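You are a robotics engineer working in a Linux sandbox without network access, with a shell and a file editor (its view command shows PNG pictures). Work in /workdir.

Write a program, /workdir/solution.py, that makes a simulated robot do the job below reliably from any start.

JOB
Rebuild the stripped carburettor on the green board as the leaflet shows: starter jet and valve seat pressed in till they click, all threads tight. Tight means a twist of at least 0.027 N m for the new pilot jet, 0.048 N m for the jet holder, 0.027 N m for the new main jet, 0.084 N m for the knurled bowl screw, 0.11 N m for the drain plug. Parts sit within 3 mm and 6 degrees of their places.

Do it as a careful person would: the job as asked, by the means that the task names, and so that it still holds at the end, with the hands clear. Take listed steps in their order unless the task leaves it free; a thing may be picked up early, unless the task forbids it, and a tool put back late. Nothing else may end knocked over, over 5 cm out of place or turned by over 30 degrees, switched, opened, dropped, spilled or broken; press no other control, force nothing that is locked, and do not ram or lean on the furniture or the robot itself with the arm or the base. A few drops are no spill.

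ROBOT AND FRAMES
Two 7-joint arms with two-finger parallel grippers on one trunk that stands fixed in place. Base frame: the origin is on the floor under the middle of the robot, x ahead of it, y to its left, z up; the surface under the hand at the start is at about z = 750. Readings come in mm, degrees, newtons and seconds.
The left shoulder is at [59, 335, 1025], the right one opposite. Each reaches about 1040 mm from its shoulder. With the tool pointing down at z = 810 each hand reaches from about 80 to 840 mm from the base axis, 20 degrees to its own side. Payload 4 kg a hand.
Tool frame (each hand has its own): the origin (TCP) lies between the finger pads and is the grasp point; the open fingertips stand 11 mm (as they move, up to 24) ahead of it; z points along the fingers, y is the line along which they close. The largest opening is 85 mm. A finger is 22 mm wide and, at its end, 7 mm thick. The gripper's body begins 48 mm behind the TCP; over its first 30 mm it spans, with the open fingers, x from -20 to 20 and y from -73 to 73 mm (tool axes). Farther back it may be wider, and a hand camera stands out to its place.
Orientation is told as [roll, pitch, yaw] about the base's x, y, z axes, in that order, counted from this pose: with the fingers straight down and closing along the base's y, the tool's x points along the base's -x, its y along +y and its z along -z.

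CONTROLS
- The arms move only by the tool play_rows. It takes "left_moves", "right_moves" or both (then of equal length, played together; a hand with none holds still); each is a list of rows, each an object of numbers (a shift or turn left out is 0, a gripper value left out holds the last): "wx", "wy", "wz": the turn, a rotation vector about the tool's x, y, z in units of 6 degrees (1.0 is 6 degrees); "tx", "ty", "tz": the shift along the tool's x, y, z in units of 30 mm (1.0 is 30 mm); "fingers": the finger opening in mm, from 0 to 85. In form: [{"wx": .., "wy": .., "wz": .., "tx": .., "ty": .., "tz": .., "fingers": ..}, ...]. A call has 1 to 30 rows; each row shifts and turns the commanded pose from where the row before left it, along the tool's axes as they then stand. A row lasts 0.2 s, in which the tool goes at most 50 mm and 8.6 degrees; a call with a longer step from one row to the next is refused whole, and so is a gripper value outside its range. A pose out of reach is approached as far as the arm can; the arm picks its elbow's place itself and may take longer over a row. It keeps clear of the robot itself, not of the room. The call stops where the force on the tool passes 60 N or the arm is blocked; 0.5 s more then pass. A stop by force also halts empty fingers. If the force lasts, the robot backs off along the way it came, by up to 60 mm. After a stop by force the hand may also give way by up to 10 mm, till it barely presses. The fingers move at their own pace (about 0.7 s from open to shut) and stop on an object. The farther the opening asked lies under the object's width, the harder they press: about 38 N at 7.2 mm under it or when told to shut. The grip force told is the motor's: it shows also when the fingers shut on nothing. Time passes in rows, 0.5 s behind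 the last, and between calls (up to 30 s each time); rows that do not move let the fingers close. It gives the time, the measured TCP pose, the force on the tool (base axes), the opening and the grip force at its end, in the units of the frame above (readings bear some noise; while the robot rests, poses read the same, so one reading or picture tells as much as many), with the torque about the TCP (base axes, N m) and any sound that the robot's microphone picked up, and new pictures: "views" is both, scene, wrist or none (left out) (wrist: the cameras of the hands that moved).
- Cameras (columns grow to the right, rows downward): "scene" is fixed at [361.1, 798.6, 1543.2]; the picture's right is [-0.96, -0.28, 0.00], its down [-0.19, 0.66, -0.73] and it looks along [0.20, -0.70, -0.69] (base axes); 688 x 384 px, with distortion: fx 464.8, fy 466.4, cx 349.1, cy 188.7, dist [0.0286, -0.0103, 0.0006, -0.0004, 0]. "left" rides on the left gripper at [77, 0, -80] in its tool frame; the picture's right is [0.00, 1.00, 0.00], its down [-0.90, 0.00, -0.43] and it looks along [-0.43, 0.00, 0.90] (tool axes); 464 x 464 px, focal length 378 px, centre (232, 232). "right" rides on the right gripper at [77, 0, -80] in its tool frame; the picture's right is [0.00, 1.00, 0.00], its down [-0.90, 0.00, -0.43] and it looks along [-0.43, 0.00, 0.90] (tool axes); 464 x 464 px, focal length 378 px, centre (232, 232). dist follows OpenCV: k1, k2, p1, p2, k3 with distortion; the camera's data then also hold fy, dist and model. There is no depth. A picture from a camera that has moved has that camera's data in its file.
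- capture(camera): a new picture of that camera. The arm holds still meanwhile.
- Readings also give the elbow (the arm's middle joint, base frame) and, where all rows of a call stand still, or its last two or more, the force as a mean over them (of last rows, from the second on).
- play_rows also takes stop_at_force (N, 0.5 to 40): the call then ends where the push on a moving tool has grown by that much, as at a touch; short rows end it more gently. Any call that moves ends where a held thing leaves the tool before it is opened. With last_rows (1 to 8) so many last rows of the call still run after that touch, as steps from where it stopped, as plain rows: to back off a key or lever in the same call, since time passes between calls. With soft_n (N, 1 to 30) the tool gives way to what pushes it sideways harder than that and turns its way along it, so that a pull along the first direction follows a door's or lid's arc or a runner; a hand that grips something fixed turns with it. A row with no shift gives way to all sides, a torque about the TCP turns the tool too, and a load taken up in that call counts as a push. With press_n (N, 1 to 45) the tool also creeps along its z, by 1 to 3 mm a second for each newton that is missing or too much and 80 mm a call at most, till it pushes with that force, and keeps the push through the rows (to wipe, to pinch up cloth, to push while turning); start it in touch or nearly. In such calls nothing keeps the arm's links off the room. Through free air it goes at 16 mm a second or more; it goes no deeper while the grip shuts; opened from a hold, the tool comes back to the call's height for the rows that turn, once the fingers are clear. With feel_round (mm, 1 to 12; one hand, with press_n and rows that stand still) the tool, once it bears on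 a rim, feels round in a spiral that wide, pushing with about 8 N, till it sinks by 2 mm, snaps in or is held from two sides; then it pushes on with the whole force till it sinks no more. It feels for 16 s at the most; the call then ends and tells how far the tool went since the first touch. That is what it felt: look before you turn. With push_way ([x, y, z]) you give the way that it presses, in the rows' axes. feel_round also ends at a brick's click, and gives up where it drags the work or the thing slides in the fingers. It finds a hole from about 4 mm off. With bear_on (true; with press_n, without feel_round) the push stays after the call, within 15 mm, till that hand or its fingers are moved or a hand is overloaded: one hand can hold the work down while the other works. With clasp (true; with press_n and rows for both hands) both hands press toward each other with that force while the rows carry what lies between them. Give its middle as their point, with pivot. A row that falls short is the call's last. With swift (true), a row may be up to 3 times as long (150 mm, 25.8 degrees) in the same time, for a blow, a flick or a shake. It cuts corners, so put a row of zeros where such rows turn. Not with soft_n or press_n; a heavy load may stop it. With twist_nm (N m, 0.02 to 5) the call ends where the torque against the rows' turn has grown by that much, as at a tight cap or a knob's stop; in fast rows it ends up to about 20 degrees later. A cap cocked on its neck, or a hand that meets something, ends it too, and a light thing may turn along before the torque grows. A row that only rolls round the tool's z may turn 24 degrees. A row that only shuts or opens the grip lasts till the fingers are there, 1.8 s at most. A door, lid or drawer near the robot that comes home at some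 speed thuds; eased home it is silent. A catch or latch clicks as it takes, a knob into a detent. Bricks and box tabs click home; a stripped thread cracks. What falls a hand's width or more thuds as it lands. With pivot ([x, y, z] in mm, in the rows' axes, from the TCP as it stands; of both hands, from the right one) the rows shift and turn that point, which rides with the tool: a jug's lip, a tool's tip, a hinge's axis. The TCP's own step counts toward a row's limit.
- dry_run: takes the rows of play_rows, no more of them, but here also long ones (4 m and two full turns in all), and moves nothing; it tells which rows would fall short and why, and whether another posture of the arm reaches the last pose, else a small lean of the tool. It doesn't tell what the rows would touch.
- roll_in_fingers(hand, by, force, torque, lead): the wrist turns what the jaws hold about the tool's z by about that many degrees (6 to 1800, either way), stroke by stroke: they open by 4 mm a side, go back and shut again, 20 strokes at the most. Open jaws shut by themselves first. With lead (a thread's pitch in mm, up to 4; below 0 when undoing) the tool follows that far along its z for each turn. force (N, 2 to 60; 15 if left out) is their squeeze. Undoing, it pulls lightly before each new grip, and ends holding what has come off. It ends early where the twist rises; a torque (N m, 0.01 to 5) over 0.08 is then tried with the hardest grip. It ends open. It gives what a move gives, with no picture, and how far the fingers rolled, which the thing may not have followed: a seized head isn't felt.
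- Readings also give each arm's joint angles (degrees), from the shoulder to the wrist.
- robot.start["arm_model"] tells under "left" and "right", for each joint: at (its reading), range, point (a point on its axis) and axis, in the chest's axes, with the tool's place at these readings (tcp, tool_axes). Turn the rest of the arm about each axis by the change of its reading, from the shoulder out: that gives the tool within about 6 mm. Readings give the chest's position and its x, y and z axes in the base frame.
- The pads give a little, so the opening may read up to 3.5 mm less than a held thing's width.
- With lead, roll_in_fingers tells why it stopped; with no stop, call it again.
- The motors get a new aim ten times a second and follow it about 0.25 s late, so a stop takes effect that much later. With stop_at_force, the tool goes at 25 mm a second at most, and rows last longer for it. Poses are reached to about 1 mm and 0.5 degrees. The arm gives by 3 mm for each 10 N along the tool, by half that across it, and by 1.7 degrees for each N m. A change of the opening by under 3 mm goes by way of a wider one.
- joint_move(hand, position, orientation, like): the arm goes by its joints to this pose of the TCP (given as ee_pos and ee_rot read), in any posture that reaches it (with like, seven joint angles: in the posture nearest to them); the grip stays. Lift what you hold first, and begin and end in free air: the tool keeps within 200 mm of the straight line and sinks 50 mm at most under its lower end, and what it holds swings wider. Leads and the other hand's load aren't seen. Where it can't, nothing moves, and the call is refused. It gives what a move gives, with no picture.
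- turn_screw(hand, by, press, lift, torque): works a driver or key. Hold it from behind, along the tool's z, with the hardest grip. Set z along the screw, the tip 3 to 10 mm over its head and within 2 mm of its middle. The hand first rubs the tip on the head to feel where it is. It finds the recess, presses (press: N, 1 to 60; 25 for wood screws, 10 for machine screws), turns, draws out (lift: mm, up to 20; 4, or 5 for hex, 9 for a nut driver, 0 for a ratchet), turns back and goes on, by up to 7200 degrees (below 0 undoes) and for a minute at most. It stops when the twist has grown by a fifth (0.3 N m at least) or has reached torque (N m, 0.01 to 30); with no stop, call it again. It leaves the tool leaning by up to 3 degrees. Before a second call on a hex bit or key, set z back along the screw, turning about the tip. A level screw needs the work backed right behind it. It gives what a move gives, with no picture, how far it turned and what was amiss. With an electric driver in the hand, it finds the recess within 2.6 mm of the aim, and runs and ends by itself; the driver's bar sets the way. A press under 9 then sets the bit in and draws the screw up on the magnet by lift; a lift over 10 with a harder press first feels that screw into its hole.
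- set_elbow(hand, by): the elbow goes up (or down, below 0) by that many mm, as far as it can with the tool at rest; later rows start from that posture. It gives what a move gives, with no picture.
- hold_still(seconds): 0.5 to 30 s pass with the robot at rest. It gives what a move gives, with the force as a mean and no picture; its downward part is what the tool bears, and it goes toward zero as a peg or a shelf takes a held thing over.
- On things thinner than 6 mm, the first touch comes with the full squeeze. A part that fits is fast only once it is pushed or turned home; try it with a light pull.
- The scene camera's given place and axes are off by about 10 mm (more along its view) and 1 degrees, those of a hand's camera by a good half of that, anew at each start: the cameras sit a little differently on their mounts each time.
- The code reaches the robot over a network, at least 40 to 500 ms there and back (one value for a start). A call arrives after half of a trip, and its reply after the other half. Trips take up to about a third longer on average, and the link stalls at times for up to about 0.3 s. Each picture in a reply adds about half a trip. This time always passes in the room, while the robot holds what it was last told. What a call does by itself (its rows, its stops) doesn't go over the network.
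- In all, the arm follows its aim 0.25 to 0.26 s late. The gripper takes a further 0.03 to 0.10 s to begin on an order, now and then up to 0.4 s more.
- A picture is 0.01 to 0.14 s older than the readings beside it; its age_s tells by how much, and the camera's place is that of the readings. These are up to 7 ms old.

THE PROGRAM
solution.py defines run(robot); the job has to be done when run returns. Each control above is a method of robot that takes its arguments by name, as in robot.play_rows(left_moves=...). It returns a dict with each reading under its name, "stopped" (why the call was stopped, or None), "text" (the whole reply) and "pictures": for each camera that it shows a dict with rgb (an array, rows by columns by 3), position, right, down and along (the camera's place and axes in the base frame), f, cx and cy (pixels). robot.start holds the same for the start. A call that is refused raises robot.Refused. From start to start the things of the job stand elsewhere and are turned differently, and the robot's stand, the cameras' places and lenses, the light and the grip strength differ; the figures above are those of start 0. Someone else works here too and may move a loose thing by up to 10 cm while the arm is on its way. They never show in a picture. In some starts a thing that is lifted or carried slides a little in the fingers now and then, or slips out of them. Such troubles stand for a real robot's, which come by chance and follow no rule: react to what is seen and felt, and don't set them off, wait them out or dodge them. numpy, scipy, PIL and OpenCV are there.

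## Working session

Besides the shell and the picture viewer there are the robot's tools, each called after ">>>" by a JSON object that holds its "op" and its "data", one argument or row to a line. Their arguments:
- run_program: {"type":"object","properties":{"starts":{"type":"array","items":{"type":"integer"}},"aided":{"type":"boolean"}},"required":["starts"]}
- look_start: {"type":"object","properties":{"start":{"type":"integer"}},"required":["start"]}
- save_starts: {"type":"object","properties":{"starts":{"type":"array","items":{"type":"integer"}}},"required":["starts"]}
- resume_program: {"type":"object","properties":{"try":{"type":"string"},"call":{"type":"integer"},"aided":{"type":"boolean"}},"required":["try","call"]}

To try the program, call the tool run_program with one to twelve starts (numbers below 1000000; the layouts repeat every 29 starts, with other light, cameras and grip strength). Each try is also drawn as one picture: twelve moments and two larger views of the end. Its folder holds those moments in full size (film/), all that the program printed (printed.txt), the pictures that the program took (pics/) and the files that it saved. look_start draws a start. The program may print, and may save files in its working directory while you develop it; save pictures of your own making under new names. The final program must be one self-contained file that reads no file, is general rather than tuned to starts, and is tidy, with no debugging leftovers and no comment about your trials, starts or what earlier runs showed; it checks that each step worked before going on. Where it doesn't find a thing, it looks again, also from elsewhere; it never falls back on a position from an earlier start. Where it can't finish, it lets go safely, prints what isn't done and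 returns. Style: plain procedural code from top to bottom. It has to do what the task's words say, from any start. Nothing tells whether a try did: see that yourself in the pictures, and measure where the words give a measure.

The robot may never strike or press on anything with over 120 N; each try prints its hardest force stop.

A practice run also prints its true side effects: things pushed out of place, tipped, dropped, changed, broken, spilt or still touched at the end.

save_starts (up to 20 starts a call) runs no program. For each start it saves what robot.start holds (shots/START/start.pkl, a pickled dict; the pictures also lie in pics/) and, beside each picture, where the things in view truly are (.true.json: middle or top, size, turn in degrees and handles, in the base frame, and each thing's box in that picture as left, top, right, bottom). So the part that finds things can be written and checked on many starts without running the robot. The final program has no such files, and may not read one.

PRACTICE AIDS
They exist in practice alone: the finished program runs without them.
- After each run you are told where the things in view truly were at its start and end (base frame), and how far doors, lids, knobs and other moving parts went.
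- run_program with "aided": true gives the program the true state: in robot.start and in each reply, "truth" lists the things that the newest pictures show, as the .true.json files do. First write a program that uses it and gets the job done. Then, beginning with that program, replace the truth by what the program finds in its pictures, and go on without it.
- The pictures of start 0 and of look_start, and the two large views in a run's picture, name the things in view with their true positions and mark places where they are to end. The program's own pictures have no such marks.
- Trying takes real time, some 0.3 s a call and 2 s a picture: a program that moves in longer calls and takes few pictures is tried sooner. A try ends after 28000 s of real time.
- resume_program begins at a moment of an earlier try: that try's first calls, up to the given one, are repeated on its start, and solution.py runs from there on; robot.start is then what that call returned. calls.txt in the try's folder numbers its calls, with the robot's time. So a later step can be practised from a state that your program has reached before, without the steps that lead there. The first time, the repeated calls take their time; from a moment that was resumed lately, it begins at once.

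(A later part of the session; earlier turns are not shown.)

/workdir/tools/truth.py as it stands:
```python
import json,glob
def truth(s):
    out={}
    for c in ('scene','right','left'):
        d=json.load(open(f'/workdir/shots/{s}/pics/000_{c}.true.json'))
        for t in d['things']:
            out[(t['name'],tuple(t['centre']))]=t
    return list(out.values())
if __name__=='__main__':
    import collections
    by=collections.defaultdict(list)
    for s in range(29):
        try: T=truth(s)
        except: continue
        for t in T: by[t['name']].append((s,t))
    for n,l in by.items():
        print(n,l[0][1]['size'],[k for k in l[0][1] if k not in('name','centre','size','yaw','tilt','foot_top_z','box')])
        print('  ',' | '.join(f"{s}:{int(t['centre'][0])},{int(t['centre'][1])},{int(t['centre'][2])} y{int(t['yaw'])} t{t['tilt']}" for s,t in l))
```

```bash
cd /workdir; cat src/50_search.py; cat /tmp/src_old/10_base.py | sed -n '/^def park/,/^def [a-z]/p'
```

```text
# ---------------------------------------------------------------- finding the board and the things on it

def green(rgb):
    red, strength, blue = np.moveaxis(rgb + 0.015, -1, 0)
    return (strength > 1.15 * red) & (strength > 0.98 * blue)


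def board_from_colour(views):
    """The place where a rectangle of the board's size covers the most green."""
    points = []
    for view in views:
        pixels = np.argwhere(ndimage.binary_opening(green(view["rgb"]), iterations=2))[::3, ::-1]
        points.append(on_level(view, pixels, BOARD_Z))
    points, best = np.vstack(points), (0, None)
    for yaw in np.arange(-20, 20.1, 1.0):
        local = points @ turn(yaw * Z)
        covered, xs, ys = np.histogram2d(local[:, 0], local[:, 1], [np.arange(100, 1100, 4), np.arange(-800, 800, 4)])
        share = cv2.blur((covered > 0).astype(np.float32), (149, 61)) + cv2.blur((covered > 0).astype(np.float32), (153, 65))
        i, j = np.unravel_index(share.argmax(), share.shape)
        if share[i, j] > best[0]:
            best = share[i, j], frame(turn(yaw * Z) @ [xs[i] + 2, ys[j] + 2, BOARD_Z], turn(yaw * Z))
    return best[1]


def fit_board(views, board):
    """The board's pose and, along with it, finer values for how both cameras sit on their mounts."""
    def sights(values):
        pose, mounts = nudged(board, np.r_[values[:2], 0, 0, 0, values[2]]), dict(zip(HANDS, values[3:].reshape(2, 6)))
        return ([(view, camera(view, mounts[view["hand"]]), BOARD, pose) for view in views]
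                + [s for view in state["finger views"] for s in finger_sights(view, mounts[view["hand"]], view["gap"])])

    guess = np.r_[0, 0, 0, state["mount"]["left"], state["mount"]["right"]]
    values, match = fit_edges(sights, guess, [5, 5, 2] + ([0.3] * 3 + [0.15] * 3) * 2, (9, 5, 3, 2, 1.5))
    state["mount"] = dict(zip(HANDS, values[3:].reshape(2, 6)))
    return nudged(board, np.r_[values[:2], 0, 0, 0, values[2]]), match


def outline_mask(view, solids, grow=0):
    """The pixels that the solids cover."""
    mask, eye = np.zeros(view["rgb"].shape[:2], np.uint8), camera(view)
    for solid in solids:
        if ((solid["corners"] - eye[:3, 3]) @ eye[:3, 2]).min() > 5:
            corners = np.round(8 * project(view, solid["corners"], eye)).astype(np.int32)
            cv2.fillConvexPoly(mask, cv2.convexHull(corners), 1, shift=3)
    return cv2.dilate(mask, np.ones((2 * grow + 1,) * 2, np.uint8)) > 0


def on_board(points, margin=0.0):
    local = apply(inverse(state["board"]), points)
    return (abs(local[..., :2]) <= np.array([125, 300]) - margin).all(-1)


def grounded(points):
    """The points, put down on the board or on the bench beside it."""
    points = np.array(points, float)
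    points[..., 2] = np.where(on_board(points), BOARD_Z, BENCH_Z)
    return points


def ground_grid(step):
    xs, ys = np.meshgrid(np.arange(-172, 150, step), np.arange(-430, 450, step), indexing="ij")
    return grounded(apply(state["board"], np.stack([xs, ys, 0 * xs], -1)))


def gathered(views, images, points, solids=()):
    """What each view's image shows at the points; NaN where it is hidden or outside."""
    layers = []
    for view, image in zip(views, images):
        image = np.where(outline_mask(view, view["gripper"], 6) | outline_mask(view, solids, 2), np.nan, image)
        pixels = project(view, points).astype(np.float32)
        layers.append(cv2.remap(image.astype(np.float32), pixels, None, cv2.INTER_LINEAR, borderValue=np.nan))
    return np.array(layers)


def standing_out(view):
    """How much each pixel differs from its surroundings."""
    around = cv2.medianBlur(np.uint8(255 * view["smooth"]), 31) / 255
    difference = view["smooth"] - around
    hue = difference - difference.mean(2, keepdims=True)
    return abs(difference.mean(2)) + 3 * np.linalg.norm(hue, axis=2)


def peaks(views, heights, size, solids):
    """Places where the views agree that something of about this size stands out at one of the heights, best first."""
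    grid = ground_grid(1.5)
    for view in views:
        if "standing out" not in view:
            view["standing out"] = np.sqrt(np.minimum(standing_out(view), 0.25))
    maps = []
    for height in heights:
        layers = gathered(views, [view["standing out"] for view in views], grid + height * Z, solids)
        count = np.isfinite(layers).sum(0)
        agreed = ((np.nansum(layers, 0) + 0.05) / (count + 0.5)) ** 2
        agreed = cv2.GaussianBlur(agreed.astype(np.float32), (0, 0), size / 1.5 / 5)
        sides = [np.roll(agreed, np.round(size / 1.5 * np.array([np.cos(a), np.sin(a)])).astype(int), (0, 1))
                 for a in np.arange(12) * np.pi / 6]
        maps.append(agreed - np.max([np.minimum(a, b) for a, b in zip(sides, sides[6:])], 0))
    score, level = np.max(maps, 0), np.argmax(maps, 0)
    tops = np.argwhere((score == ndimage.maximum_filter(score, int(size))) & (score > 0.01))
    return [(grid[i, j] + heights[level[i, j]] * Z, score[i, j]) for i, j in sorted(tops, key=lambda top: -score[tuple(top)])]


@cache
def corners_of(name):
    return np.vstack([solid["corners"] for solid in SHAPES[name]["solids"]])


@cache
def middle_of(name):
    return (corners_of(name).min(0) + corners_of(name).max(0)) / 2


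@cache
def size_of(name):
    return float(np.linalg.norm(corners_of(name) - middle_of(name), axis=1).max())


def centre(name, pose):
    return apply(pose, middle_of(name))


def resting(name, rotation, spot, floor):
    """The part's pose when it rests on this floor with its middle over the spot."""
    position = spot - rotation @ middle_of(name)
    return frame([*position[:2], floor - (corners_of(name) @ rotation[2]).min()], rotation)


def ways_to_rest(name, spot, toppled):
    """Poses that the part may have near this spot, each with how far it may be off."""
    local = apply(inverse(state["board"]), spot)[:2]
    beyond = abs(local) - [125, 300]
    side, slack = beyond.argmax(), size_of(name)
    edge_way = state["board"][:3, 1 - side]
    floors = [BOARD_Z] * int(beyond[side] < slack / 2 + 3) + [BENCH_Z] * int(beyond[side] > -slack / 2)
    spins = [turn(spin * Z) for spin in np.arange(0, SYMMETRY.get(name, 1), 15 if slack > 20 else 20)]
    if not toppled:
        return [(resting(name, spin, spot, floor), [2, 2, 0.2, 0.01, 0.01, 10 if name in SYMMETRY else 0.01])
                for floor in floors for spin in spins]
    rotations = [(turn(tilt * edge_way) @ spin, BENCH_Z) for tilt in (-22, -11, 11, 22) for spin in spins
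                 if abs(beyond[side]) < slack + 8]
    if name not in LARGE:
        rotations += [(spin @ turn(180 * X), floor) for spin in spins for floor in floors
                      if name not in ("float needle", "jet baffle")]
        rotations += [(turn(spin * Z) @ turn(90 * X), floor) for spin in range(0, 360, 20) for floor in floors]
    return [(resting(name, rotation, spot, floor), [2, 2, 1.5, 6, 6, 10]) for rotation, floor in rotations]


def showing(views, spot, others, most=4):
    """The views that show this spot best."""
    clear = [view for view in views if in_picture(view, project(view, spot), 12)
             and not hidden(spot[None], camera(view)[:3, 3], view["gripper"] + others, 2).any()]
    return sorted(clear, key=lambda view: np.linalg.norm(project(view, spot) - view["centre"]))[:most]


def colour_at(views, points):
    return np.mean([sample(view["rgb"], project(view, points)[None])[0] for view in views], (0, 1))


def brassy(views, spot):
    red, _, blue = colour_at(views, spot + np.array(list(product((-1.5, 0, 1.5), repeat=3)))) + 0.02
    return (red - blue) / (red + blue) > 0.17


def colour_merit(views, name, pose):
    """The jets and the seat are of brass; the needle is grey, with a red tip."""
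    if name in BRASS:
        return 0.0 if brassy(views, centre(name, pose)) else -0.2
    if name != "float needle":
        return 0.0
    redness = []
    for view in views:
        toward = unit(apply(inverse(pose), camera(view)[:3, 3]) * [1, 1, 0])
        facing = np.array([turn(angle * Z) @ toward for angle in (-40, 0, 40)])
        tip, stem = (np.sqrt(abs(colour_at([view], apply(pose, radius * facing + z * Z)))) for radius, z in ((1.75, 1.3), (2.45, 9)))
        redness.append((tip[0] - tip[1]) / (tip[0] + tip[1] + 0.1) - (stem[0] - stem[1]) / (stem[0] + stem[1] + 0.1))
    return float(np.clip(np.mean(redness), -0.1, 0.1))


def refine(views, name, pose, spread, others):
    """Fit a part that is within a few mm of this pose. Returns a merit between 0 and 1, and its pose."""
    reaches = (8, 5, 3, 2, 1.5) if size_of(name) > 20 else (3, 2, 1.5)
    pose, match = fit_pose(views, SHAPES[name], pose, spread, reaches, others)
    agreement = slide_pose(views, SHAPES[name], pose, 0, 1, 0.8, others, 400)[1]
    return (match + agreement) / 2 + colour_merit(views, name, pose), pose


def recognise(views, name, spots, radius, toppled, others):
    """Guesses at the part's pose near these spots, at most one for each."""
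    step, blur = (3.0, 2.5) if size_of(name) > 20 else (1.0, 0.8)
    tries = []
    for spot in spots:
        near = showing(views, spot, others)
        slid = [(*slide_pose(near, SHAPES[name], pose, radius, step, blur, (), 80), spread)
                for pose, spread in ways_to_rest(name, spot, toppled) if near]
        tries += [(near, sorted(slid, key=lambda t: -t[1]))] if slid else []
    guesses = []
    for near, slid in sorted(tries, key=lambda t: -t[1][0][1])[:60 if name == "float needle" else 6]:
        best = slid[:1 if len(spots) > 30 else 4]
        merit, pose = max((refine(near, name, pose, spread, others) for pose, _, spread in best), key=lambda fit: fit[0])
        merit -= 0.0 if not toppled else 0.03 if pose[2, 2] > 0.8 else 0.1 if name == "float needle" else 0.04
        if (merit > 0.26 and len(showing(views, centre(name, pose), others)) >= min(2, len(views))
                and all(np.linalg.norm(centre(name, pose) - spot) > 5 for spot in state["empty"])):
            guesses.append({"name": name, "pose": pose, "merit": merit})
    return guesses


def same_place(guess, other):
    way = centre(guess["name"], guess["pose"]) - centre(other["name"], other["pose"])
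    return np.linalg.norm(way[:2]) < max(size_of(guess["name"]), size_of(other["name"])) / 2 + 2


def likeliest(guesses):
    """One guess for each part, the best ones first, and no two in one place."""
    chosen = {}
    for guess in sorted(guesses, key=lambda guess: -guess["merit"]):
        if guess["name"] not in chosen and not any(same_place(guess, other) for other in chosen.values()):
            chosen[guess["name"]] = guess
    return chosen


def search(views, names, others):
    """Add guesses at where these parts are: standing, and toppled if that fits poorly."""
    spots = {}
    for toppled, name in product((False, True), names):
        chosen = likeliest(state["guesses"])
        if name not in chosen or chosen[name]["merit"] < 0.52:
            heights, size, radius, count = SIGHTING[name]
            if size not in spots:
                spots[size] = [spot for spot, _ in peaks(views, heights, size, others)]
            sure = [solid for guess in chosen.values() if guess["merit"] > 0.52
                    for solid in solids_at(SHAPES[guess["name"]], guess["pose"])]
            free = [spot for spot in spots[size][:count] if not near_line(sure, spot, spot, -2)
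                    and (near := showing(views, spot, others)) and (name not in BRASS or brassy(near, spot))]
            state["guesses"] += recognise(views, name, free, radius + 2 * toppled, toppled, others)


def body_from_survey(views, shape):
    """The body's stand lies in a large patch of the board that no view shows green."""
    grid = ground_grid(2.0)
    seen_green = np.nansum(gathered(views, [green(view["rgb"]) for view in views], grid + 8 * Z), 0) > 0.5
    covered = ndimage.binary_closing(~seen_green & on_board(grid, 3), iterations=2)
    patches, count = ndimage.label(ndimage.binary_opening(covered, np.hypot(*np.ogrid[-12:13, -12:13]) <= 12))
    tries = []
    for patch in range(1, count + 1):
        place = grid[patches == patch].mean(0)
        near = showing(views, place + DECK * Z, [], 5)
        tries += [(*slide_pose(near, shape, frame(place, turn(yaw * Z)), 44, 3, 3.0), near) for yaw in range(0, 360, 6)]
    fits = [fit_pose(near, shape, pose, [4, 4, 0.1, 0.01, 0.01, 4], (9, 6, 4, 2, 1.5))
            for pose, _, near in sorted(tries, key=lambda t: -t[1])[:4]]
    return max(fits, key=lambda fit: fit[1], default=(None, 0.0))
def park(hand):
    """Take the hand aside, and the arm back to its plain posture if it has strayed from that."""
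    place = np.array([400.0, 540.0 * SIDE[hand], 1010.0])
    yaw = heading(place - state["shoulder"][hand]) + 90 * SIDE[hand]
    joints = np.array(state["now"][hand + "_joint angles"])
    if joints[1] > 0 and joints[5] > 0 and abs(joints[[0, 2, 4]]).max() < 100:
        travel(hand, frame(place, pointing_down(yaw)))
    else:
        move(hand, leaned(hand, shifted(tool(hand), max(place[2] - tool(hand)[2, 3], 0) * Z)))
        call("joint_move", hand=hand, position=place.tolist(), orientation=[0.0, 0.0, wrap(yaw)],
             like=[-30.0, 20.0, 0.0, 90.0, 0.0, 70.0, 90.0])


def travel(hand, goal, height=TRAVEL_Z, **options):
```

```bash
cd /workdir; cat src/dev_collect.py src/dev_util.py src/dev_x.py
```

```text
import os, json
START=int(os.getcwd().split('start')[-1]) if 'start' in os.getcwd() else 0
def print(*a,**k):
    with open('log.txt','a') as f: f.write(' '.join(str(x) for x in a)+'\n')
import pickle, time
np.set_printoptions(suppress=True, precision=2, linewidth=200)
PICS=[]; TRUTH={}
def note(r):
    t=r.get('truth')
    if t:
        for x in (t['things'] if isinstance(t,dict) else t):
            TRUTH[x['name']+(str(round(x['centre'][1],-1)) if 'screw' in x['name'] else '')]=x
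def snap(hand,name=''):
    r=call('capture',camera=hand); p=r['pictures'][hand]; note(r)
    v=make_view(p,hand,tool(hand),opening(hand))
    q={k:p[k] for k in('position','right','down','along','f','cx','cy')}
    PICS.append(dict(q,png=cv2.imencode('.png',p['rgb'])[1],tool=tool(hand),hand=hand,w=opening(hand),name=name))
    return v
_call=call
def call(name,**a):
    r=_call(name,**a)
    if name=='play_rows':
        h='left' if 'left_moves' in a else 'right'
        with open('joints.txt','a') as f: f.write('%s %.1f %s %s %s\n'%(h,r['t'],r[h+'_ee_pos'],r[h+'_ee_rot'],r[h+'_joint angles']))
    return r
def save(): pickle.dump(dict(pics=PICS,truth=TRUTH,mount=state['mount'],start=state['robot'].start),open('data.pkl','wb'))
def board_rough(robot):
    pts=[]
    for name,p in robot.start['pictures'].items():
        if name=='scene': continue
        rgb=p['rgb'].astype(float)+4
        m=(rgb[...,1]>1.25*rgb[...,0])&(rgb[...,1]>1.05*rgb[...,2])
        m=ndimage.binary_opening(m,iterations=3)
        v,u=np.nonzero(m)
        d=p['along']+np.outer((u-231.5)/p['f'],p['right'])+np.outer((v-231.5)/p['f'],p['down'])
        q=p['position']+d*((762-p['position'][2])/d[:,2:])
        pts.append(q[(q[:,0]<900)&(abs(q[:,1])<600)])
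    q=np.vstack(pts); lo,hi=np.percentile(q,[.2,99.8],axis=0)
    print('board',lo,hi)
    return (lo+hi)/2
def run(robot):
    begin(robot); note(robot.start)
    b=board_rough(robot)
    park('right'); park('left'); print('parked',state['now']['left_joint angles'],state['now']['right_joint angles'],state['now']['t'])
    for hand in HANDS:
        ys=np.array((400,285,170,55))*SIDE[hand]
        for far in (0,1):
            for y in (ys[::-1] if far else ys):
                pt=np.array([b[0]+(-30 if far else 0),b[1]+y,762])
                az=heading(pt-state['shoulder'][hand])
                yaw=180 if far else SIDE[hand]*max(0,SIDE[hand]*az+22)
                goal=aimed(hand,pt,yaw,300)
                r=move(hand,goal,fingers=85)
                e=np.linalg.norm(tool(hand)[:3,3]-goal[:3,3])
                if e>4 or r['stopped']: print('off',hand,y,far,e,r['stopped'],r[hand+'_joint angles'],stretch(hand,goal))
                v=snap(hand,'survey')
                if not far and y==ys[2]:
                    play(hand,[row(fingers=20)]); v2=snap(hand,'cal')
                    state['mount'][hand],m=mount_from_fingers([v,v2]); print('mount',hand,state['mount'][hand],round(m,2))
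        park(hand)
    save()
    T=dict(TRUTH); body=T['stripped carburettor body']; yaw=body['yaw']
    B=frame([*body['centre'][:2],762],turn(yaw*Z))@frame((3.5,0,0))
    solids=placed(BODY,B)['solids']+placed(blocks((-200,200,-500,500,-50,0),(70,100,-285,-205,0,62),(-95,-44,-255,-235,0,52),(150,400,-600,600,0,60),(190,400,150,600,0,300)),frame([*b[:2],762]))['solids']
    t=T.get('washed float bowl')
    if t: solids+=placed(blocks((-52,52,-30,30,-30,28)),frame(t['centre'],turn(t['yaw']*Z)))['solids']
    for hand in HANDS:
        todo=[(n,t) for n,t in T.items() if 'board' not in n and n[:5] not in('knurl','bowl ','coppe','intak') and (t['centre'][1]>0)==(hand=='left') and 'body' not in n and any(k in n for k in('jet','float','plug'))]
        for n,t in sorted(todo,key=lambda q:q[1]['centre'][1]*SIDE[hand]):
            p=np.array(t['centre'],float)+np.r_[np.random.uniform(-3,3,2),0]; big='bowl' in n or 'twin' in n
            others=solids[:-1] if 'bowl' in n else solids
            az=heading(p-state['shoulder'][hand]); found=None
            for d in((200,250) if big else (165,200,250)):
                ok=[]
                for u in range(30,331,20):
                    g=aimed(hand,p,az+u,d)
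                    if reachable(hand,g) and clearance(g,85,solids)>8 and not hidden((p+np.array([[0,0,0],[0,0,-4]])),apply(g,CAMERA_PLACE),[s for s in others if s['corners'][:,2].max()>790],3).any(): ok.append((u,g))
                u0=present_wrist_turn(hand)
                pairs=[(abs(a[0]-u0)*.3+abs(abs(a[0]-c[0])-90),a[1],c[1]) for a in ok for c in ok if abs(a[0]-c[0])>=40]
                if pairs: found=min(pairs,key=lambda q:q[0]); break
            if not found: print('no view',n); continue
            for k,g in enumerate(found[1:]):
                mid=[frame(tool(hand)[:3,3]+s*(g[:3,3]-tool(hand)[:3,3]),turn(s*wrap(yaw_of(g)-yaw_of(tool(hand)))*Z)@tool(hand)[:3,:3]) for s in(.25,.5,.75)]
                direct=k and all(clearance(m,85,solids)>8 for m in mid)
                r=(move if direct else travel)(hand,g,fingers=85)
                if r['stopped']: print('stopped',n,r['stopped'])
                snap(hand,n)
        park(hand)
    save(); print('end',state['now']['t'],sorted(TRUTH))

import pickle, time
np.set_printoptions(suppress=True, precision=2, linewidth=200)
PICS=[]
def print(*a,**k):
    with open('log.txt','a') as f: f.write(' '.join(str(x) for x in a)+'\n')
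def snap(hand,name=''):
    p=call('capture',camera=hand)['pictures'][hand]
    v=make_view(p,hand,tool(hand),opening(hand))
    PICS.append(dict(p,tool=tool(hand),hand=hand,w=opening(hand),name=name))
    pickle.dump(PICS,open('pics.pkl','wb'))
    return v
def say(tag,hand,r=None,ref=np.eye(4),text=False):
    T=inverse(ref)@tool(hand); n=state['now']
    tip=apply(T,fingertip(opening(hand))*Z)
    print(tag,'tip',tip,'tilt %.1f yaw %.1f'%(angle_between(T[:3,2],-Z),yaw_of(T)),'w',opening(hand),'g',n[hand+'_grip_force'],'F',force(hand),'M',n[hand+'_torque'],'t',n['t'],'| stop:',r and r['stopped'] and r['stopped'].split('; the commanded')[0].split('hand): ')[-1])
    if r:
        known=('_ee_','contact_force','_torque','gripper_width','grip_force','joint angles','_elbow','chest','mean force','joints allow','stopped in')
        extra={k:v for k,v in r.items() if k not in('t','text','pictures','stopped','truth') and not any(s in k for s in known)}
        if extra: print('    ',extra)
        if text: print('    TEXT',[l for l in r['text'].split('\n') if not l.startswith(('left_','right_','chest','t:'))])
def setup0(robot):
    begin(robot)
    state['mount']['left']=np.array([2.3,2.8,-0.1,0.27,-0.43,-0.06]); state['mount']['right']=np.array([5.2,1.1,-2.4,0.27,0.11,-0.2])
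    state['body']=frame((510.7,-25.6,762.1),turn(150*Z))
def settle(hand,goal,tol=0.5,tries=4,verbose=False):
    for k in range(tries):
        e=goal[:3,3]-tool(hand)[:3,3]; a=np.linalg.norm(turn_of(goal[:3,:3].T@tool(hand)[:3,:3]))
        if verbose: print('   settle',e,round(a,2))
        if np.linalg.norm(e)<tol and a<0.5: break
        move(hand,goal)
def grip(hand,w,n=4):
    return play(hand,[row(fingers=w)]*n)
def tip_at(point,R,gap,x=0):
    return frame(np.array(point)-R@[x,0,fingertip(gap)],R)
def aim(point,yaw,dist=150,lean=0):
    R=pointing_down(yaw,lean)
    return frame(np.array(point)-R@(CAMERA_PLACE+dist*CAMERA_AXES[:,2]),R)
def locate(hand,name,xy,yaws,z=762,spin=0,h=10):
    vs=[]
    for k,y in enumerate(yaws):
        g=tip_at([*xy,z+h+35],pointing_down(y),30)
        (travel if k==0 else move)(hand,g,fingers=30); vs.append(snap(hand,name))
    p,m=fit_pose(vs,SHAPES[name],frame([*xy,z],turn(spin*Z)),[2,2,.3,.01,.01,20])
    print(name,p[:3,3],yaw_of(p),m)
    return p
def in_hand(hand,name,rel):
    v=snap(hand,name+' held')
    p,m=fit_pose([v],SHAPES[name],v['tool']@rel,[1,1,.3,2,2,10],(4,3,2,1.5))
    r=inverse(v['tool'])@p
    print('held',r[:3,3],r[:3,2],'was',rel[:3,3],round(m,2))
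    return r

def pick(h,name,p,yaw,tipz,x=0,width=7,shut=0,extra=12,rel_only=False):
    R=pointing_down(yaw)
    g=tip_at(apply(p,[0,0,tipz]),R,width,x=x)
    move(h,shifted(g,12*Z),fingers=width+extra); settle(h,shifted(g,12*Z),.7,2)
    move(h,g); settle(h,g,.6,3)
    r=grip(h,shut); say('shut',h,r,p)
    rel=inverse(tool(h))@p
    move(h,shifted(g,40*Z))
    return in_hand(h,name,rel)
def over(h,rel,mouth,yaw,gap=3):
    B=state['body']; R=pointing_down(heading(B[:3,0])+yaw)
    g=frame(apply(B,mouth)+gap*Z-R@rel[:3,3],R)
    travel(h,shifted(g,30*Z)); settle(h,shifted(g,30*Z),.7,2); move(h,g); settle(h,g,.6,3); foot('over',h,rel)
def foot(tag,h,rel,r=None,text=False):
    say(tag,h,r,state['body'],text); print('      foot',apply(inverse(state['body'])@tool(h),rel[:3,3])-DECK*Z)
def measure(h,name,xyz,yaws,spin=0,H=45):
    B=state['body']; vs=[]
    for y in yaws:
        g=tip_at(apply(B,[xyz[0],xyz[1],DECK+H]),pointing_down(heading(B[:3,0])+y),30)
        move(h,g,fingers=30); vs.append(snap(h,name))
    B2,m=fit_pose(vs,BODY,B,[2,2,.5,.1,.1,2])
    res=[fit_pose(vs,SHAPES[name],B2@frame(np.array(xyz)+(DECK+dz)*Z,turn(spin*Z)),[.5,.5,3,.01,.01,20],others=placed(BODY,B2)['solids']) for dz in(-3,0,3)]
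    p,m2=max(res,key=lambda r:r[1]); q=inverse(B2)@p
    print('measure',name,q[:3,3]-DECK*Z,'yaw %.0f'%yaw_of(q),round(m2,2),'body',(inverse(B)@B2)[:3,3],round(m,2))
    state['body']=B2
    return q

def roll(h,xy,tipz,yaw,width,**kw):
    B=state['body']
    g=tip_at(apply(B,[*xy,DECK+tipz]),pointing_down(heading(B[:3,0])+yaw),width)
    move(h,shifted(g,12*Z),fingers=width+8); settle(h,shifted(g,12*Z),.7,2); move(h,g); settle(h,g,.5,4); say('at',h,ref=shifted(B,DECK*Z))
    r=call('roll_in_fingers',hand=h,**kw); say('rolled',h,r,shifted(B,DECK*Z),True)
    move(h,shifted(tool(h),20*Z))
def mz(h,n=8):
    return np.mean([play(h,[row()])[h+'_torque'][2] for _ in range(n)])
def trace(h,xy,tipz,yaw,width,shut,steps,n=8):
    B=state['body']
    g=tip_at(apply(B,[*xy,DECK+tipz]),pointing_down(heading(B[:3,0])+yaw),width)
    move(h,shifted(g,12*Z),fingers=width+8); settle(h,shifted(g,12*Z),.7,2); move(h,g); settle(h,g,.5,4); say('at',h,ref=shifted(B,DECK*Z))
    print('free %.3f'%mz(h,16)); r=grip(h,shut); say('shut',h,r,shifted(B,DECK*Z)); print('held %.3f'%mz(h,n))
    for s in steps:
        r=play(h,[row(rotation=(0,0,s))]); m=mz(h,n); print(s,'yaw %.1f Mz %.3f'%(yaw_of(inverse(B)@tool(h)),m),force(h),r.get('heard'),opening(h))
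    snap(h,'turned')
    grip(h,width+8); move(h,shifted(tool(h),20*Z))
_call=call
def call(name,**a):
    t0=time.time(); s0=state['now']['t']; r=_call(name,**a)
    with open('times.txt','a') as f: f.write('%s %.2f %.2f\n'%(name,time.time()-t0,state['now']['t']-s0))
    if r.get('heard'): print('      HEARD',r['heard'],r.get('t'))
    return r
def touch(h,point,yaw,w=0,tag='',ref=None,f=3):
    B=state['body'] if ref is None else ref
    g=tip_at(apply(B,point),pointing_down(heading(B[:3,0])+yaw),w)
    travel(h,shifted(g,20*Z),fingers=w); settle(h,shifted(g,20*Z),.7,2); move(h,shifted(g,4*Z)); settle(h,shifted(g,4*Z),.5,3)
    r=play(h,[row((0,0,.7))]*20,stop_at_force=f); r=call('hold_still',seconds=1); say('touch '+tag,h,None,B)
    move(h,shifted(tool(h),25*Z))
def strokes(h,xy,tipz,yaw,width,squeeze,half,x,count,lead=0,n=6,limit=.03):
    B=state['body']
    def pose(a,z): return tip_at(apply(B,[*xy,DECK+z]),pointing_down(heading(B[:3,0])+yaw+a),width,x=x)
    g=pose(half,tipz)
    move(h,shifted(g,15*Z),fingers=width+6); settle(h,shifted(g,15*Z),.7,2); move(h,g)
    k=int(np.ceil(2*half/8))
    for i in range(count):
        settle(h,pose(half,tipz-i*lead),.6,3)
        grip(h,width-squeeze,3); w=opening(h); gf=state['now'][h+'_grip_force']; f0=force(h)
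        r=play(h,[row(rotation=(0,0,2*half/k))]*k,pivot=[x,0,0]); m=mz(h,n)
        print(i,'w',w,opening(h),'g',gf,'Mz %.3f'%m,f0,force(h),r['stopped'])
        grip(h,width+5,2)
        if abs(m)>limit: break
        play(h,[row(rotation=(0,0,-2*half/k))]*k,pivot=[x,0,0])
    move(h,shifted(tool(h),20*Z))
def fine(h,xy,tipz,yaw,width,squeeze,half,x,count,step=6,n=6):
    B=state['body']
    def pose(a,z): return tip_at(apply(B,[*xy,DECK+z]),pointing_down(heading(B[:3,0])+yaw+a),width,x=x)
    g=pose(half,tipz)
    move(h,shifted(g,15*Z),fingers=width+6); settle(h,shifted(g,15*Z),.7,2); move(h,g)
    k=int(np.ceil(2*half/step))
    for i in range(count):
        settle(h,pose(half,tipz),.6,3)
        grip(h,width-squeeze,3); w=opening(h); gf=state['now'][h+'_grip_force']; out=[]
        for j in range(k):
            r=play(h,[row(rotation=(0,0,2*half/k))],pivot=[x,0,0]); m=mz(h,n); f=(tool(h)[:3,:3].T@force(h))
            out.append('%.0f(%.1f)'%(1000*(m+x*f[1]/1000*-1*-1),f[1]))
        print(i,'w',w,opening(h),'g',gf,' '.join(out))
        grip(h,width+5,2)
        play(h,[row(rotation=(0,0,-2*half/10))]*10,pivot=[x,0,0])
    move(h,shifted(tool(h),20*Z))
def refit(h,yaws,xy=(0,0),H=50):
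    B=state['body']; vs=[]
    for k,y in enumerate(yaws):
        g=tip_at(apply(B,[*xy,DECK+H]),pointing_down(heading(B[:3,0])+y),10)
        (move if k else travel)(h,g); vs.append(snap(h,'body'))
    B2,m=fit_pose(vs,BODY,B,[3,3,.1,.05,.05,3],(8,5,3,2,1.5)); print('body',(inverse(B)@B2)[:3,3],'%.1f'%yaw_of(inverse(B)@B2),round(m,2)); state['body']=B2
def DB(): return shifted(state['body'],DECK*Z)
def rif(h,**kw):
    r=call('roll_in_fingers',hand=h,**kw); say('rolled %s'%kw,h,r,DB())
    return r
def calib(h):
    g=aim([560,60*SIDE[h],762],0 if h=='left' else 0,260); vs=[]
    move(h,g,fingers=85); vs.append(snap(h,'cal')); grip(h,20,1); vs.append(snap(h,'cal'))
    m,match=mount_from_fingers(vs); state['mount'][h]=m; print('mount',m,round(match,2))
def setupx(robot,h):
    begin(robot); state['body']=frame((510.7,-25.6,762.1),turn(150*Z))
    park('right' if h=='left' else 'left'); calib(h)
def which(robot):
    y=robot.start['left_ee_pos']
    return int(np.argmin([np.linalg.norm(np.subtract(y,k)) for k in ([421.8,182.9,1121.1],[427.5,169,1123.2],[440.9,131.1,1097.4],[447.7,105.3,1084.8],[361.1,105.2,1144.3],[421.8,183.2,1118.5],[429.5,164.5,1068.5])]))
def uyaw(h,point,u):
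    return heading(np.array(point)-state['shoulder'][h])+u
def locate2(h,name,pose,yaws,top,spread=[3,3,.3,.01,.01,5],gap=30):
    vs=[]
    for k,y in enumerate(yaws):
        g=tip_at(pose[:3,3]+(top+35)*Z,pointing_down(y),gap)
        (travel if k==0 else move)(h,g,fingers=gap); vs.append(snap(h,name))
    p,m=fit_pose(vs,SHAPES[name],pose,spread,(8,5,3,2,1.5)); print(name,p[:3,3],'yaw %.1f tilt %.1f'%(yaw_of(p),angle_between(p[:3,2],Z)),round(m,2))
    return p
def goto(h,g,back=15,fingers=None,way=None):
    a=shifted(g,back*(Z if way is None else way))
    travel(h,a,fingers=fingers); settle(h,a,.7,2); move(h,g); settle(h,g,.6,2)
def take(h,name,p,g,width,extra=10):
    goto(h,g,25,width+extra,-g[:3,2]); r=grip(h,0,3); say('shut',h,r,p); rel=inverse(tool(h))@p
    move(h,shifted(g,45*Z)); say('up',h,None,p)
    return in_hand(h,name,rel)
def down(h,rel,mm,f=4,step=1.2):
    r=play(h,[row((0,0,step))]*int(mm/step),stop_at_force=f); foot('touch',h,rel,r); return r
def fast(h,width,pitch,count,twist=None,sweep=300,press=None,shut=0):
    k=int(np.ceil(sweep/24)); kw={'twist_nm':twist} if twist else {}
    for i in range(count):
        y0=state['now'][h+'_joint angles'][6]
        r=play(h,[row(fingers=shut)]+[row((0,0,pitch*sweep/360/k),(0,0,sweep/k))]*k,**kw)
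        d=abs(state['now'][h+'_joint angles'][6]-y0); say('stroke %d %.0f'%(i,d),h,r,DB())
        k2=max(1,int(np.ceil(d/24)))
        r2=play(h,[row(fingers=width+8)]+[row(rotation=(0,0,-d/k2))]*k2)
        if r['stopped']: return d
def thread_in(h,n,rel,mouth,gap=3):
    B=state['body']; m=apply(B,mouth); R=pointing_down(uyaw(h,m,335))
    goto(h,frame(m+gap*Z-R@rel[:3,3],R),25); foot('over',h,rel); snap(h,'over')
def fast(h,xy,floor,width,pitch,count,twist=None,period=60,press=0):
    """returns degrees turned"""
    total=0; kw={'twist_nm':twist} if twist else {}
    y00=yaw_of(tool(h)); out=[]
    for i in range(count):
        u0=present_wrist_turn(h); k=13; sweep=300
        r=play(h,[row(fingers=0)]+[row((0,0,(pitch*sweep/360+press)/k),(0,0,sweep/k))]*k,**kw)
        d=u0-present_wrist_turn(h); total+=d; T=inverse(DB())@tool(h); tip=apply(T,fingertip(width)*Z)
        out.append('%.0f w%.1f z%.1f Mz%.2f F%s%s'%(d,opening(h),tip[2],r[h+'_torque'][2],np.round(force(h)),' STOP' if r['stopped'] else ''))
        grip(h,width*1.16+5,1)
        back=period*np.floor((345-present_wrist_turn(h))/period)
        g=tip_at(apply(state['body'],[*xy,DECK+max(floor,tip[2]-2)]),pointing_down(yaw_of(tool(h))+back),width)
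        rows=rows_between(tool(h),frame(g[:3,3],turn(-back*Z)@g[:3,:3]),0,45); k=max(1,int(np.ceil(back/24)))
        play(h,rows+[row(rotation=(0,0,-back/k))]*k)
        if r['stopped']: break
    print('fast',twist,'total %.0f'%total,'; '.join(out))
    return total
def scan(h,xy,floor,width,twists,period=60,step=3):
    for tw in twists:
        u0=present_wrist_turn(h); r=play(h,[row(fingers=0)]+[row(rotation=(0,0,step))]*12,twist_nm=tw)
        d=u0-present_wrist_turn(h); m=r[h+'_torque'][2]; print('   scan',tw,'turned %.1f w %.1f Mz %.2f %.3f'%(d,opening(h),m,mz(h,3)),bool(r['stopped']))
        grip(h,width*1.16+5,1)

def e_threads(robot,twist):
    h='left'; setupx(robot,h); refit(h,(0,70))
    n='jet holder'
    p=locate(h,n,(643,-18),(70,160),spin=-62)
    rel=pick(h,n,p,178,12,width=10)
    thread_in(h,n,rel,[5,0,DECK+16]); down(h,rel,12,5)
    fast(h,(5,0),21,10,.75,10,twist)
    move(h,shifted(tool(h),25*Z)); measure(h,n,[5,0,9],(70,0))
    n='main jet'
    p=locate(h,n,(677,255),(70,160),spin=114)
    rel=pick(h,n,p,174,6,width=8)
    thread_in(h,n,rel,[5,0,DECK+27.5]); down(h,rel,12,5)
    fast(h,(5,0),29.3,8,.7,10,twist)
    scan(h,(5,0),29.3,8,(.05,.08,.11,.14,.18,.25,.4))
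    move(h,shifted(tool(h),25*Z)); measure(h,n,[5,0,23.5],(70,0),H=55)

def bowl_on(robot):
    h='right'; setupx(robot,h); refit(h,(0,70))
    n='float bowl'
    p=locate2(h,n,frame((484,-199,762),turn(60*Z)),(150,60),50,gap=70)
    rel=take(h,n,p,p@tip_at([0,0,20],pointing_down(0),58.4),58.4)
    B=state['body']; g=B@frame((0,0,DECK+2))@inverse(rel)
    goto(h,shifted(g,9*Z),35); down(h,rel,14,6)
    grip(h,66,2); move(h,shifted(tool(h),45*Z))
    return h,measure(h,n,[0,0,2],(70,0),H=85)[:3,3]

def e_screw(robot):
    h,bowl=bowl_on(robot)
    n='bowl screw'
    p=locate2(h,n,frame((675,-262,764)),(90,180),59)
    rel=take(h,n,p,p@tip_at([0,0,50.5],pointing_down(90),12.7),12.7); move(h,shifted(tool(h),90*Z))
    B=state['body']; m=apply(B,[46.4,0,DECK+40.5]); R=pointing_down(uyaw(h,m,335)); g=frame(m+3*Z-R@rel[:3,3],R)
    travel(h,shifted(g,10*Z),height=1020); settle(h,shifted(g,10*Z),.7,2); move(h,g); settle(h,g,.5,3); foot('over',h,rel)
    down(h,rel,12,5,2); grip(h,20,2); snap(h,'dropped')
    g=tip_at(apply(B,[46.4,0,DECK+49]),R,12.7); move(h,g); settle(h,g,.5,2); snap(h,'at')
    fast(h,(46.4,0),43,12.7,.7,14,.07,10)
    scan(h,(46.4,0),43,12.7,(.08,.1,.12,.14,.18,.25))
    move(h,shifted(tool(h),30*Z)); measure(h,n,[46.4,0,-7],(70,0),H=85)
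    roll(h,(46.4,0),43,heading(m-state['shoulder'][h])+250-150,12.7,by=90,torque=.11,lead=.1)
    measure(h,n,[46.4,0,-7],(70,0),H=85)

def e_plug(robot):
    h,bowl=bowl_on(robot)
    n='drain plug'
    p=locate2(h,n,frame((583,-335,762),turn(-56*Z)),(94,184),18,[2,2,.3,.01,.01,20])
    rel=take(h,n,p,p@tip_at([0,0,10.5],pointing_down(240),13.7),13.7)
    thread_in(h,n,rel,bowl+[0,0,46.4]); down(h,rel,14,5)
    fast(h,bowl[:2],52,13.7,1,10,.08)
    scan(h,bowl[:2],52,13.7,(.1,.12,.15,.18,.25,.4))
    move(h,shifted(tool(h),30*Z)); measure(h,n,bowl+[0,0,40-DECK],(70,0),H=90)

def e_collar(robot):
    h='right'; setupx(robot,h); refit(h,(0,70)); B=state['body']
    n='intake collar'
    p=locate2(h,n,frame((521,-285,787),turn(90*X)),(60,120),30,[3,3,1,3,3,8],60)
    axis=p[:3,2]*np.sign(p[1,2])
    R=pointing_down(heading(axis),0); R=turn(25*np.cross(axis,Z)*-1)@R
    rel=take(h,n,p,tip_at(p[:3,3]+7*R[:,2],R,49.5),49.5)
    B=state['body']; c=apply(B,[60.9,0,BARREL_Z]); R=pointing_down(heading(-B[:3,0])); R=turn(25*np.cross(-B[:3,0],Z)*-1)@R
    g=frame(c-R@rel[:3,3],R); out=B[:3,0]; print('stretch',stretch(h,g),wrist_turn(h,g))
    goto(h,shifted(g,18*out),15,way=out); snap(h,'before'); foot('before',h,rel)
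    for k in range(8):
        r=play(h,[row(R.T@-out*3)]+[row()]*3); print(k,(apply(inverse(B)@tool(h),rel[:3,3])),B[:3,:3].T@force(h),r['stopped'])
    snap(h,'on')
    grip(h,58,2); move(h,shifted(tool(h),-50*R[:,2])); vs=[snap(h,'after')]
    move(h,aim(c,heading(out)+180-70,200)); vs.append(snap(h,'after'))
    B2,m=fit_pose(vs,BODY,B,[3,3,.1,.05,.05,3],(12,8,5,3,2,1.5))
    p,m=fit_pose(vs,SHAPES[n],B2@frame((60.9,0,BARREL_Z-1),turn(90*Y)),[2,2,2,4,4,4],(12,8,5,3,2,1.5)); q=inverse(B2)@p; print('collar',q[:3,3],q[:3,2],m,(inverse(B)@B2)[:3,3])

def run(robot):
    [None,e_screw,lambda r:e_threads(r,.07),lambda r:e_threads(r,.07),e_screw,e_plug,e_collar][which(robot)](robot)
```

```bash
cd /workdir; cat tools/dev.py tools/data.py; cat /tmp/a.py; ls runs | tail -40; ls v | tail -30; ls pics shots | head -50
```

```text
import time,sys,glob,pickle,json,os
sys.path.insert(0,'/workdir/tools')
for _f in sorted(glob.glob('/workdir/src/[0-9]*.py')): exec(compile(open(_f).read(),_f,'exec'))
from vw import tile
from truth import truth
np.set_printoptions(suppress=True,precision=2,linewidth=200)
class FakeRobot:
    def __init__(s,n): s.start=pickle.load(open(f'/workdir/shots/{n%29}/start.pkl','rb'))
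def fake(n=0): begin(FakeRobot(n))
def load(path):
    P=pickle.load(open(path,'rb'))
    for h in HANDS: state['offsets'][h]=[]
    for rep in range(2):
        V=[dict(make_view(p,p['hand'],p['tool'] if 'tool' in p else frame(*p['tcp']),p['w']),name=p.get('name')) for p in P]
    return V
def draw(view,items,centre=None,half=40,s=5,others=(),text=None):
    if centre is None:
        centre=apply(items[0][1],np.vstack([b['corners'] for b in items[0][0]['solids']]).mean(0))
    c=project(view,centre) if len(centre)==3 else np.array(centre,float)
    M=np.array([[s,0,(half-c[0])*s],[0,s,(half-c[1])*s]],float)
    im=cv2.warpAffine((view['rgb'][...,::-1]*255).astype(np.uint8),M,(int(2*half*s),)*2,flags=cv2.INTER_CUBIC)
    for shape,pose in items:
        e=shown_edges(view,shape,pose,others)
        for q in project(view,apply(pose,e[:,:3])):
            cv2.circle(im,tuple(int(v*16) for v in (M@np.r_[q,1])),14,(255,0,255),-1,cv2.LINE_AA,4)
    if text: cv2.putText(im,text,(2,14),0,.45,(0,255,255))
    return im
def mounts0():
    fake(0); state['mount']['left']=np.array([2.3,2.8,-0.1,0.27,-0.43,-0.06]); state['mount']['right']=np.array([5.2,1.1,-2.4,0.27,0.11,-0.2])
def opt(name,f,d,vs,pose,spread=[2,2,1,.01,.01,10],steps=(1,.5,.25),first=(8,5,3,2,1.5),reach=(1.5,)):
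    d=np.array(d,float)
    pose,m=fit_pose(vs,f(d),pose,spread,first)
    for step in steps:
      for rep in range(2):
        for k in range(len(d)):
            for s in(-step,step):
                d2=d.copy(); d2[k]+=s
                p2,m2=fit_pose(vs,f(d2),pose,spread,reach)
                if m2>m+3e-4: d,pose,m=d2,p2,m2
    print(name,d,pose[:3,3],yaw_of(pose),angle_between(pose[:3,2],Z),round(m,2))
    return d,pose
def fitdims(name,f,d,vs,pose,spread,dspread,reaches=(8,5,3,2,1.5,1.5)):
    vs=[v for v in vs if len(shown_edges(v,f(np.array(d,float)),pose))>12]
    """Gauss-Newton on dimensions and pose; edge rows must keep their count under small changes"""
    d=np.array(d,float); d0=d.copy(); ch=np.zeros(6); sp=np.r_[spread,dspread]
    for reach in reaches:
        sh=f(d); sh['edges']=np.c_[sh['edges'],np.arange(len(sh['edges']))]; P=nudged(pose,ch)
        F=[]
        for v in vs:
            e=shown_edges(v,sh,P); F.append((e[:,14].astype(int),e[:,13],*find_edges(v,e,P,reach)))
        def miss(E,P): return np.concatenate([((project(v,apply(P,E[q[0],:3]))-q[2])*q[3]).sum(1) for v,q in zip(vs,F)])
        m=miss(sh['edges'],P); J=[(miss(sh['edges'],nudged(pose,ch+c))-m)/.01 for c in .01*np.eye(6)]
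        for k in range(len(d)):
            for s in(1e-4,-1e-4):
                E=f(d+s*np.eye(len(d))[k])['edges']
                if len(E)==len(sh['edges']) and abs(E[:,:3]-sh['edges'][:,:3]).max()<.01: J.append((miss(E,P)-m)/s); break
            else: J.append(0*m); print('stuck',k)
        J=np.array(J).T; L=np.concatenate([q[1] for q in F]); S=np.concatenate([q[4] for q in F]); x=np.zeros(len(sp))
        for _ in range(4):
            w=np.sqrt(L)*S/(1+((m+J@x)/(reach/3))**2)
            x=np.linalg.solve(J.T*w@J+np.diag(sp**-2.),-np.r_[ch,d-d0]*sp**-2.-J.T@(w*m))
        ch+=x[:6]; d+=x[6:]
    P=nudged(pose,ch); print(name,d,P[:3,3],'yaw %.1f tilt %.1f'%(yaw_of(P),angle_between(P[:3,2],Z)),'match %.2f'%fit_pose(vs,f(d),P,spread,(1.5,))[1])
    return d,P
exec(open('/workdir/tools/dev.py').read())
NAMES={'stripped carburettor body':'body','twin float':'twin float','jet baffle':'jet baffle','washed float bowl':'float bowl','new pilot jet':'pilot jet','starter jet':'starter jet','float valve seat':'valve seat','jet holder':'jet holder','new main jet':'main jet','drain plug':'drain plug','float needle':'float needle','bowl gasket':'gasket','copper washer':'copper washer','intake collar':'intake collar'}
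def path(layout):
    s=203 if layout==0 else 29+layout
    return sorted(glob.glob(f'/workdir/runs/02[2-4]_start{s}'))[-1]
def data(layout):
    d=pickle.load(open(path(layout)+'/data.pkl','rb'))
    class R: start=d['start']
    begin(R); state['mount']=d['mount']
    for p in d['pics']: p['rgb']=cv2.imdecode(p['png'],1)
    for p in d['pics']: make_view(dict(p,rgb=p['rgb'][:2,:2]),p['hand'],p['tool'],p['w'])
    V=[dict(make_view(p,p['hand'],p['tool'],p['w']),name=p['name']) for p in d['pics']]
    T={NAMES.get(k,k):t for k,t in d['truth'].items() if k!='float bowl'}
    B=true_board(T)
    return V,T,B
def true_board(T):
    b=T['gasket']; R=turn((b['yaw']+90)*Z); return frame(np.r_[b['centre'][:2],762]-R@[65,-140,0],R)
def ortho(view,B,xr,yr,z,s=2,grid=20):
    ys=np.arange(yr[1],yr[0],-1/s); xs=np.arange(xr[1],xr[0],-1/s)
    P=np.stack(np.broadcast_arrays(xs[:,None],ys[None,:],z),-1).astype(float)
    im=(np.clip(sample(view['rgb'],project(view,apply(B,P))),0,1)[...,::-1]*255).astype(np.uint8).copy()
    if grid:
        ov=im.copy()
        for x in range(int(np.ceil(xr[0]/grid))*grid,int(xr[1]),grid):
            v=int(round((xr[1]-x)*s)); cv2.line(ov,(0,v),(im.shape[1],v),(0,255,255),1); cv2.putText(im,str(x),(2,v-2),0,.35,(0,0,255))
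        for y in range(int(np.ceil(yr[0]/grid))*grid,int(yr[1]),grid):
            u=int(round((yr[1]-y)*s)); cv2.line(ov,(u,0),(u,im.shape[0]),(0,255,255),1); cv2.putText(im,str(y),(u+2,12),0,.35,(0,0,255))
        im=cv2.addWeighted(im,.8,ov,.2,0)
    return im
def calibrated(l):
    V,T,B=data(l); S=[v for v in V if v['name']=='survey']
    state['finger views']=[V[i+k] for i,v in enumerate(V) if v['name']=='cal' for k in(-1,0)]
    f=f'/tmp/cal{l}.pkl'
    if not os.path.exists(f):
        for k,h in enumerate(HANDS): state['mount'][h]=mount_from_fingers(state['finger views'][2*k:2*k+2])[0]
        pickle.dump((fit_board(S,board_from_colour(S))[0],state['mount']),open(f,'wb'))
    state['board'],state['mount']=pickle.load(open(f,'rb'))
    return V,S,T
def middle(name):
    c=np.vstack([s['corners'] for s in (BODY if name=='body' else SHAPES[name])['solids']]); return (c.min(0)+c.max(0))/2
SMALL=['starter jet','pilot jet','valve seat','jet holder','main jet','float needle','jet baffle','drain plug']
def true_body(T):
    b=T['body']; return frame([*b['centre'][:2],762],turn(b['yaw']*Z))@frame((-3.5,0,0))
exec(open('/workdir/tools/data.py').read())
def err(n,p,T):
    return np.linalg.norm(apply(p,middle_of(n))-T[n]['centre'])
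for l in eval(sys.argv[1]):
    V,S,T=calibrated(l); t0=time.time()
    Bp=true_body(T); out=[str(l)]
    sol=solids_at(RACKS,state['board'])+solids_at(BODY,Bp)
    for n,p in RACKED.items(): sol+=solids_at(SHAPES[n],state['board']@p)
    search(S,list(SIGHTING),sol); G=state['guesses']; C=likeliest(G)
    pickle.dump((G,Bp),open(f'/tmp/F{l}.pkl','wb'))
    for n in SIGHTING:
        R=sorted([(g['merit'],g['pose']) for g in G if g['name']==n and all(not same_place(g,o) or o['merit']<g['merit'] for k,o in C.items() if k!=n)],key=lambda r:-r[0])
        k=[i for i,r in enumerate(R) if err(n,r[1],T)<5]; bad=[r[0] for r in R if err(n,r[1],T)>=5]
        out.append('%s%s %s/%.0f'%(n.replace('float ','').replace('jet ','')[:3],'T' if T[n]['tilt']>3 else '','%.0f%s'%(100*R[k[0]][0],'#%d'%k[0] if k[0] else '') if k else '--',100*max(bad+[0])))
    br=[]
    for n in BRASS:
        c=np.array(T[n]['centre']); r,_,b=colour_at(showing(S,c,sol),c+np.array(list(product((-1.5,0,1.5),repeat=3))))+.02; br.append((r-b)/(r+b))
    print('|'.join(out),'brass %.2f %.0fs'%(min(br),time.time()-t0),flush=True)
020_start145
020_start174
020_start29
020_start58
020_start87
021_start116
021_start145
021_start174
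021_start29
021_start58
022_start30
022_start31
022_start32
022_start33
022_start34
022_start35
022_start36
022_start37
022_start38
022_start39
022_start40
022_start41
023_start42
023_start43
023_start44
023_start45
023_start46
023_start47
023_start48
023_start49
023_start50
024_start203
024_start38
024_start51
024_start52
024_start53
024_start54
024_start55
024_start56
024_start57
a.png
b.png
c.png
s21.png
s9.png
pics:

shots:
0
1
10
11
116
12
13
14
145
15
16
17
174
18
19
2
20
21
22
23
24
25
26
27
28
29
3
4
5
58
6
7
8
87
9
```

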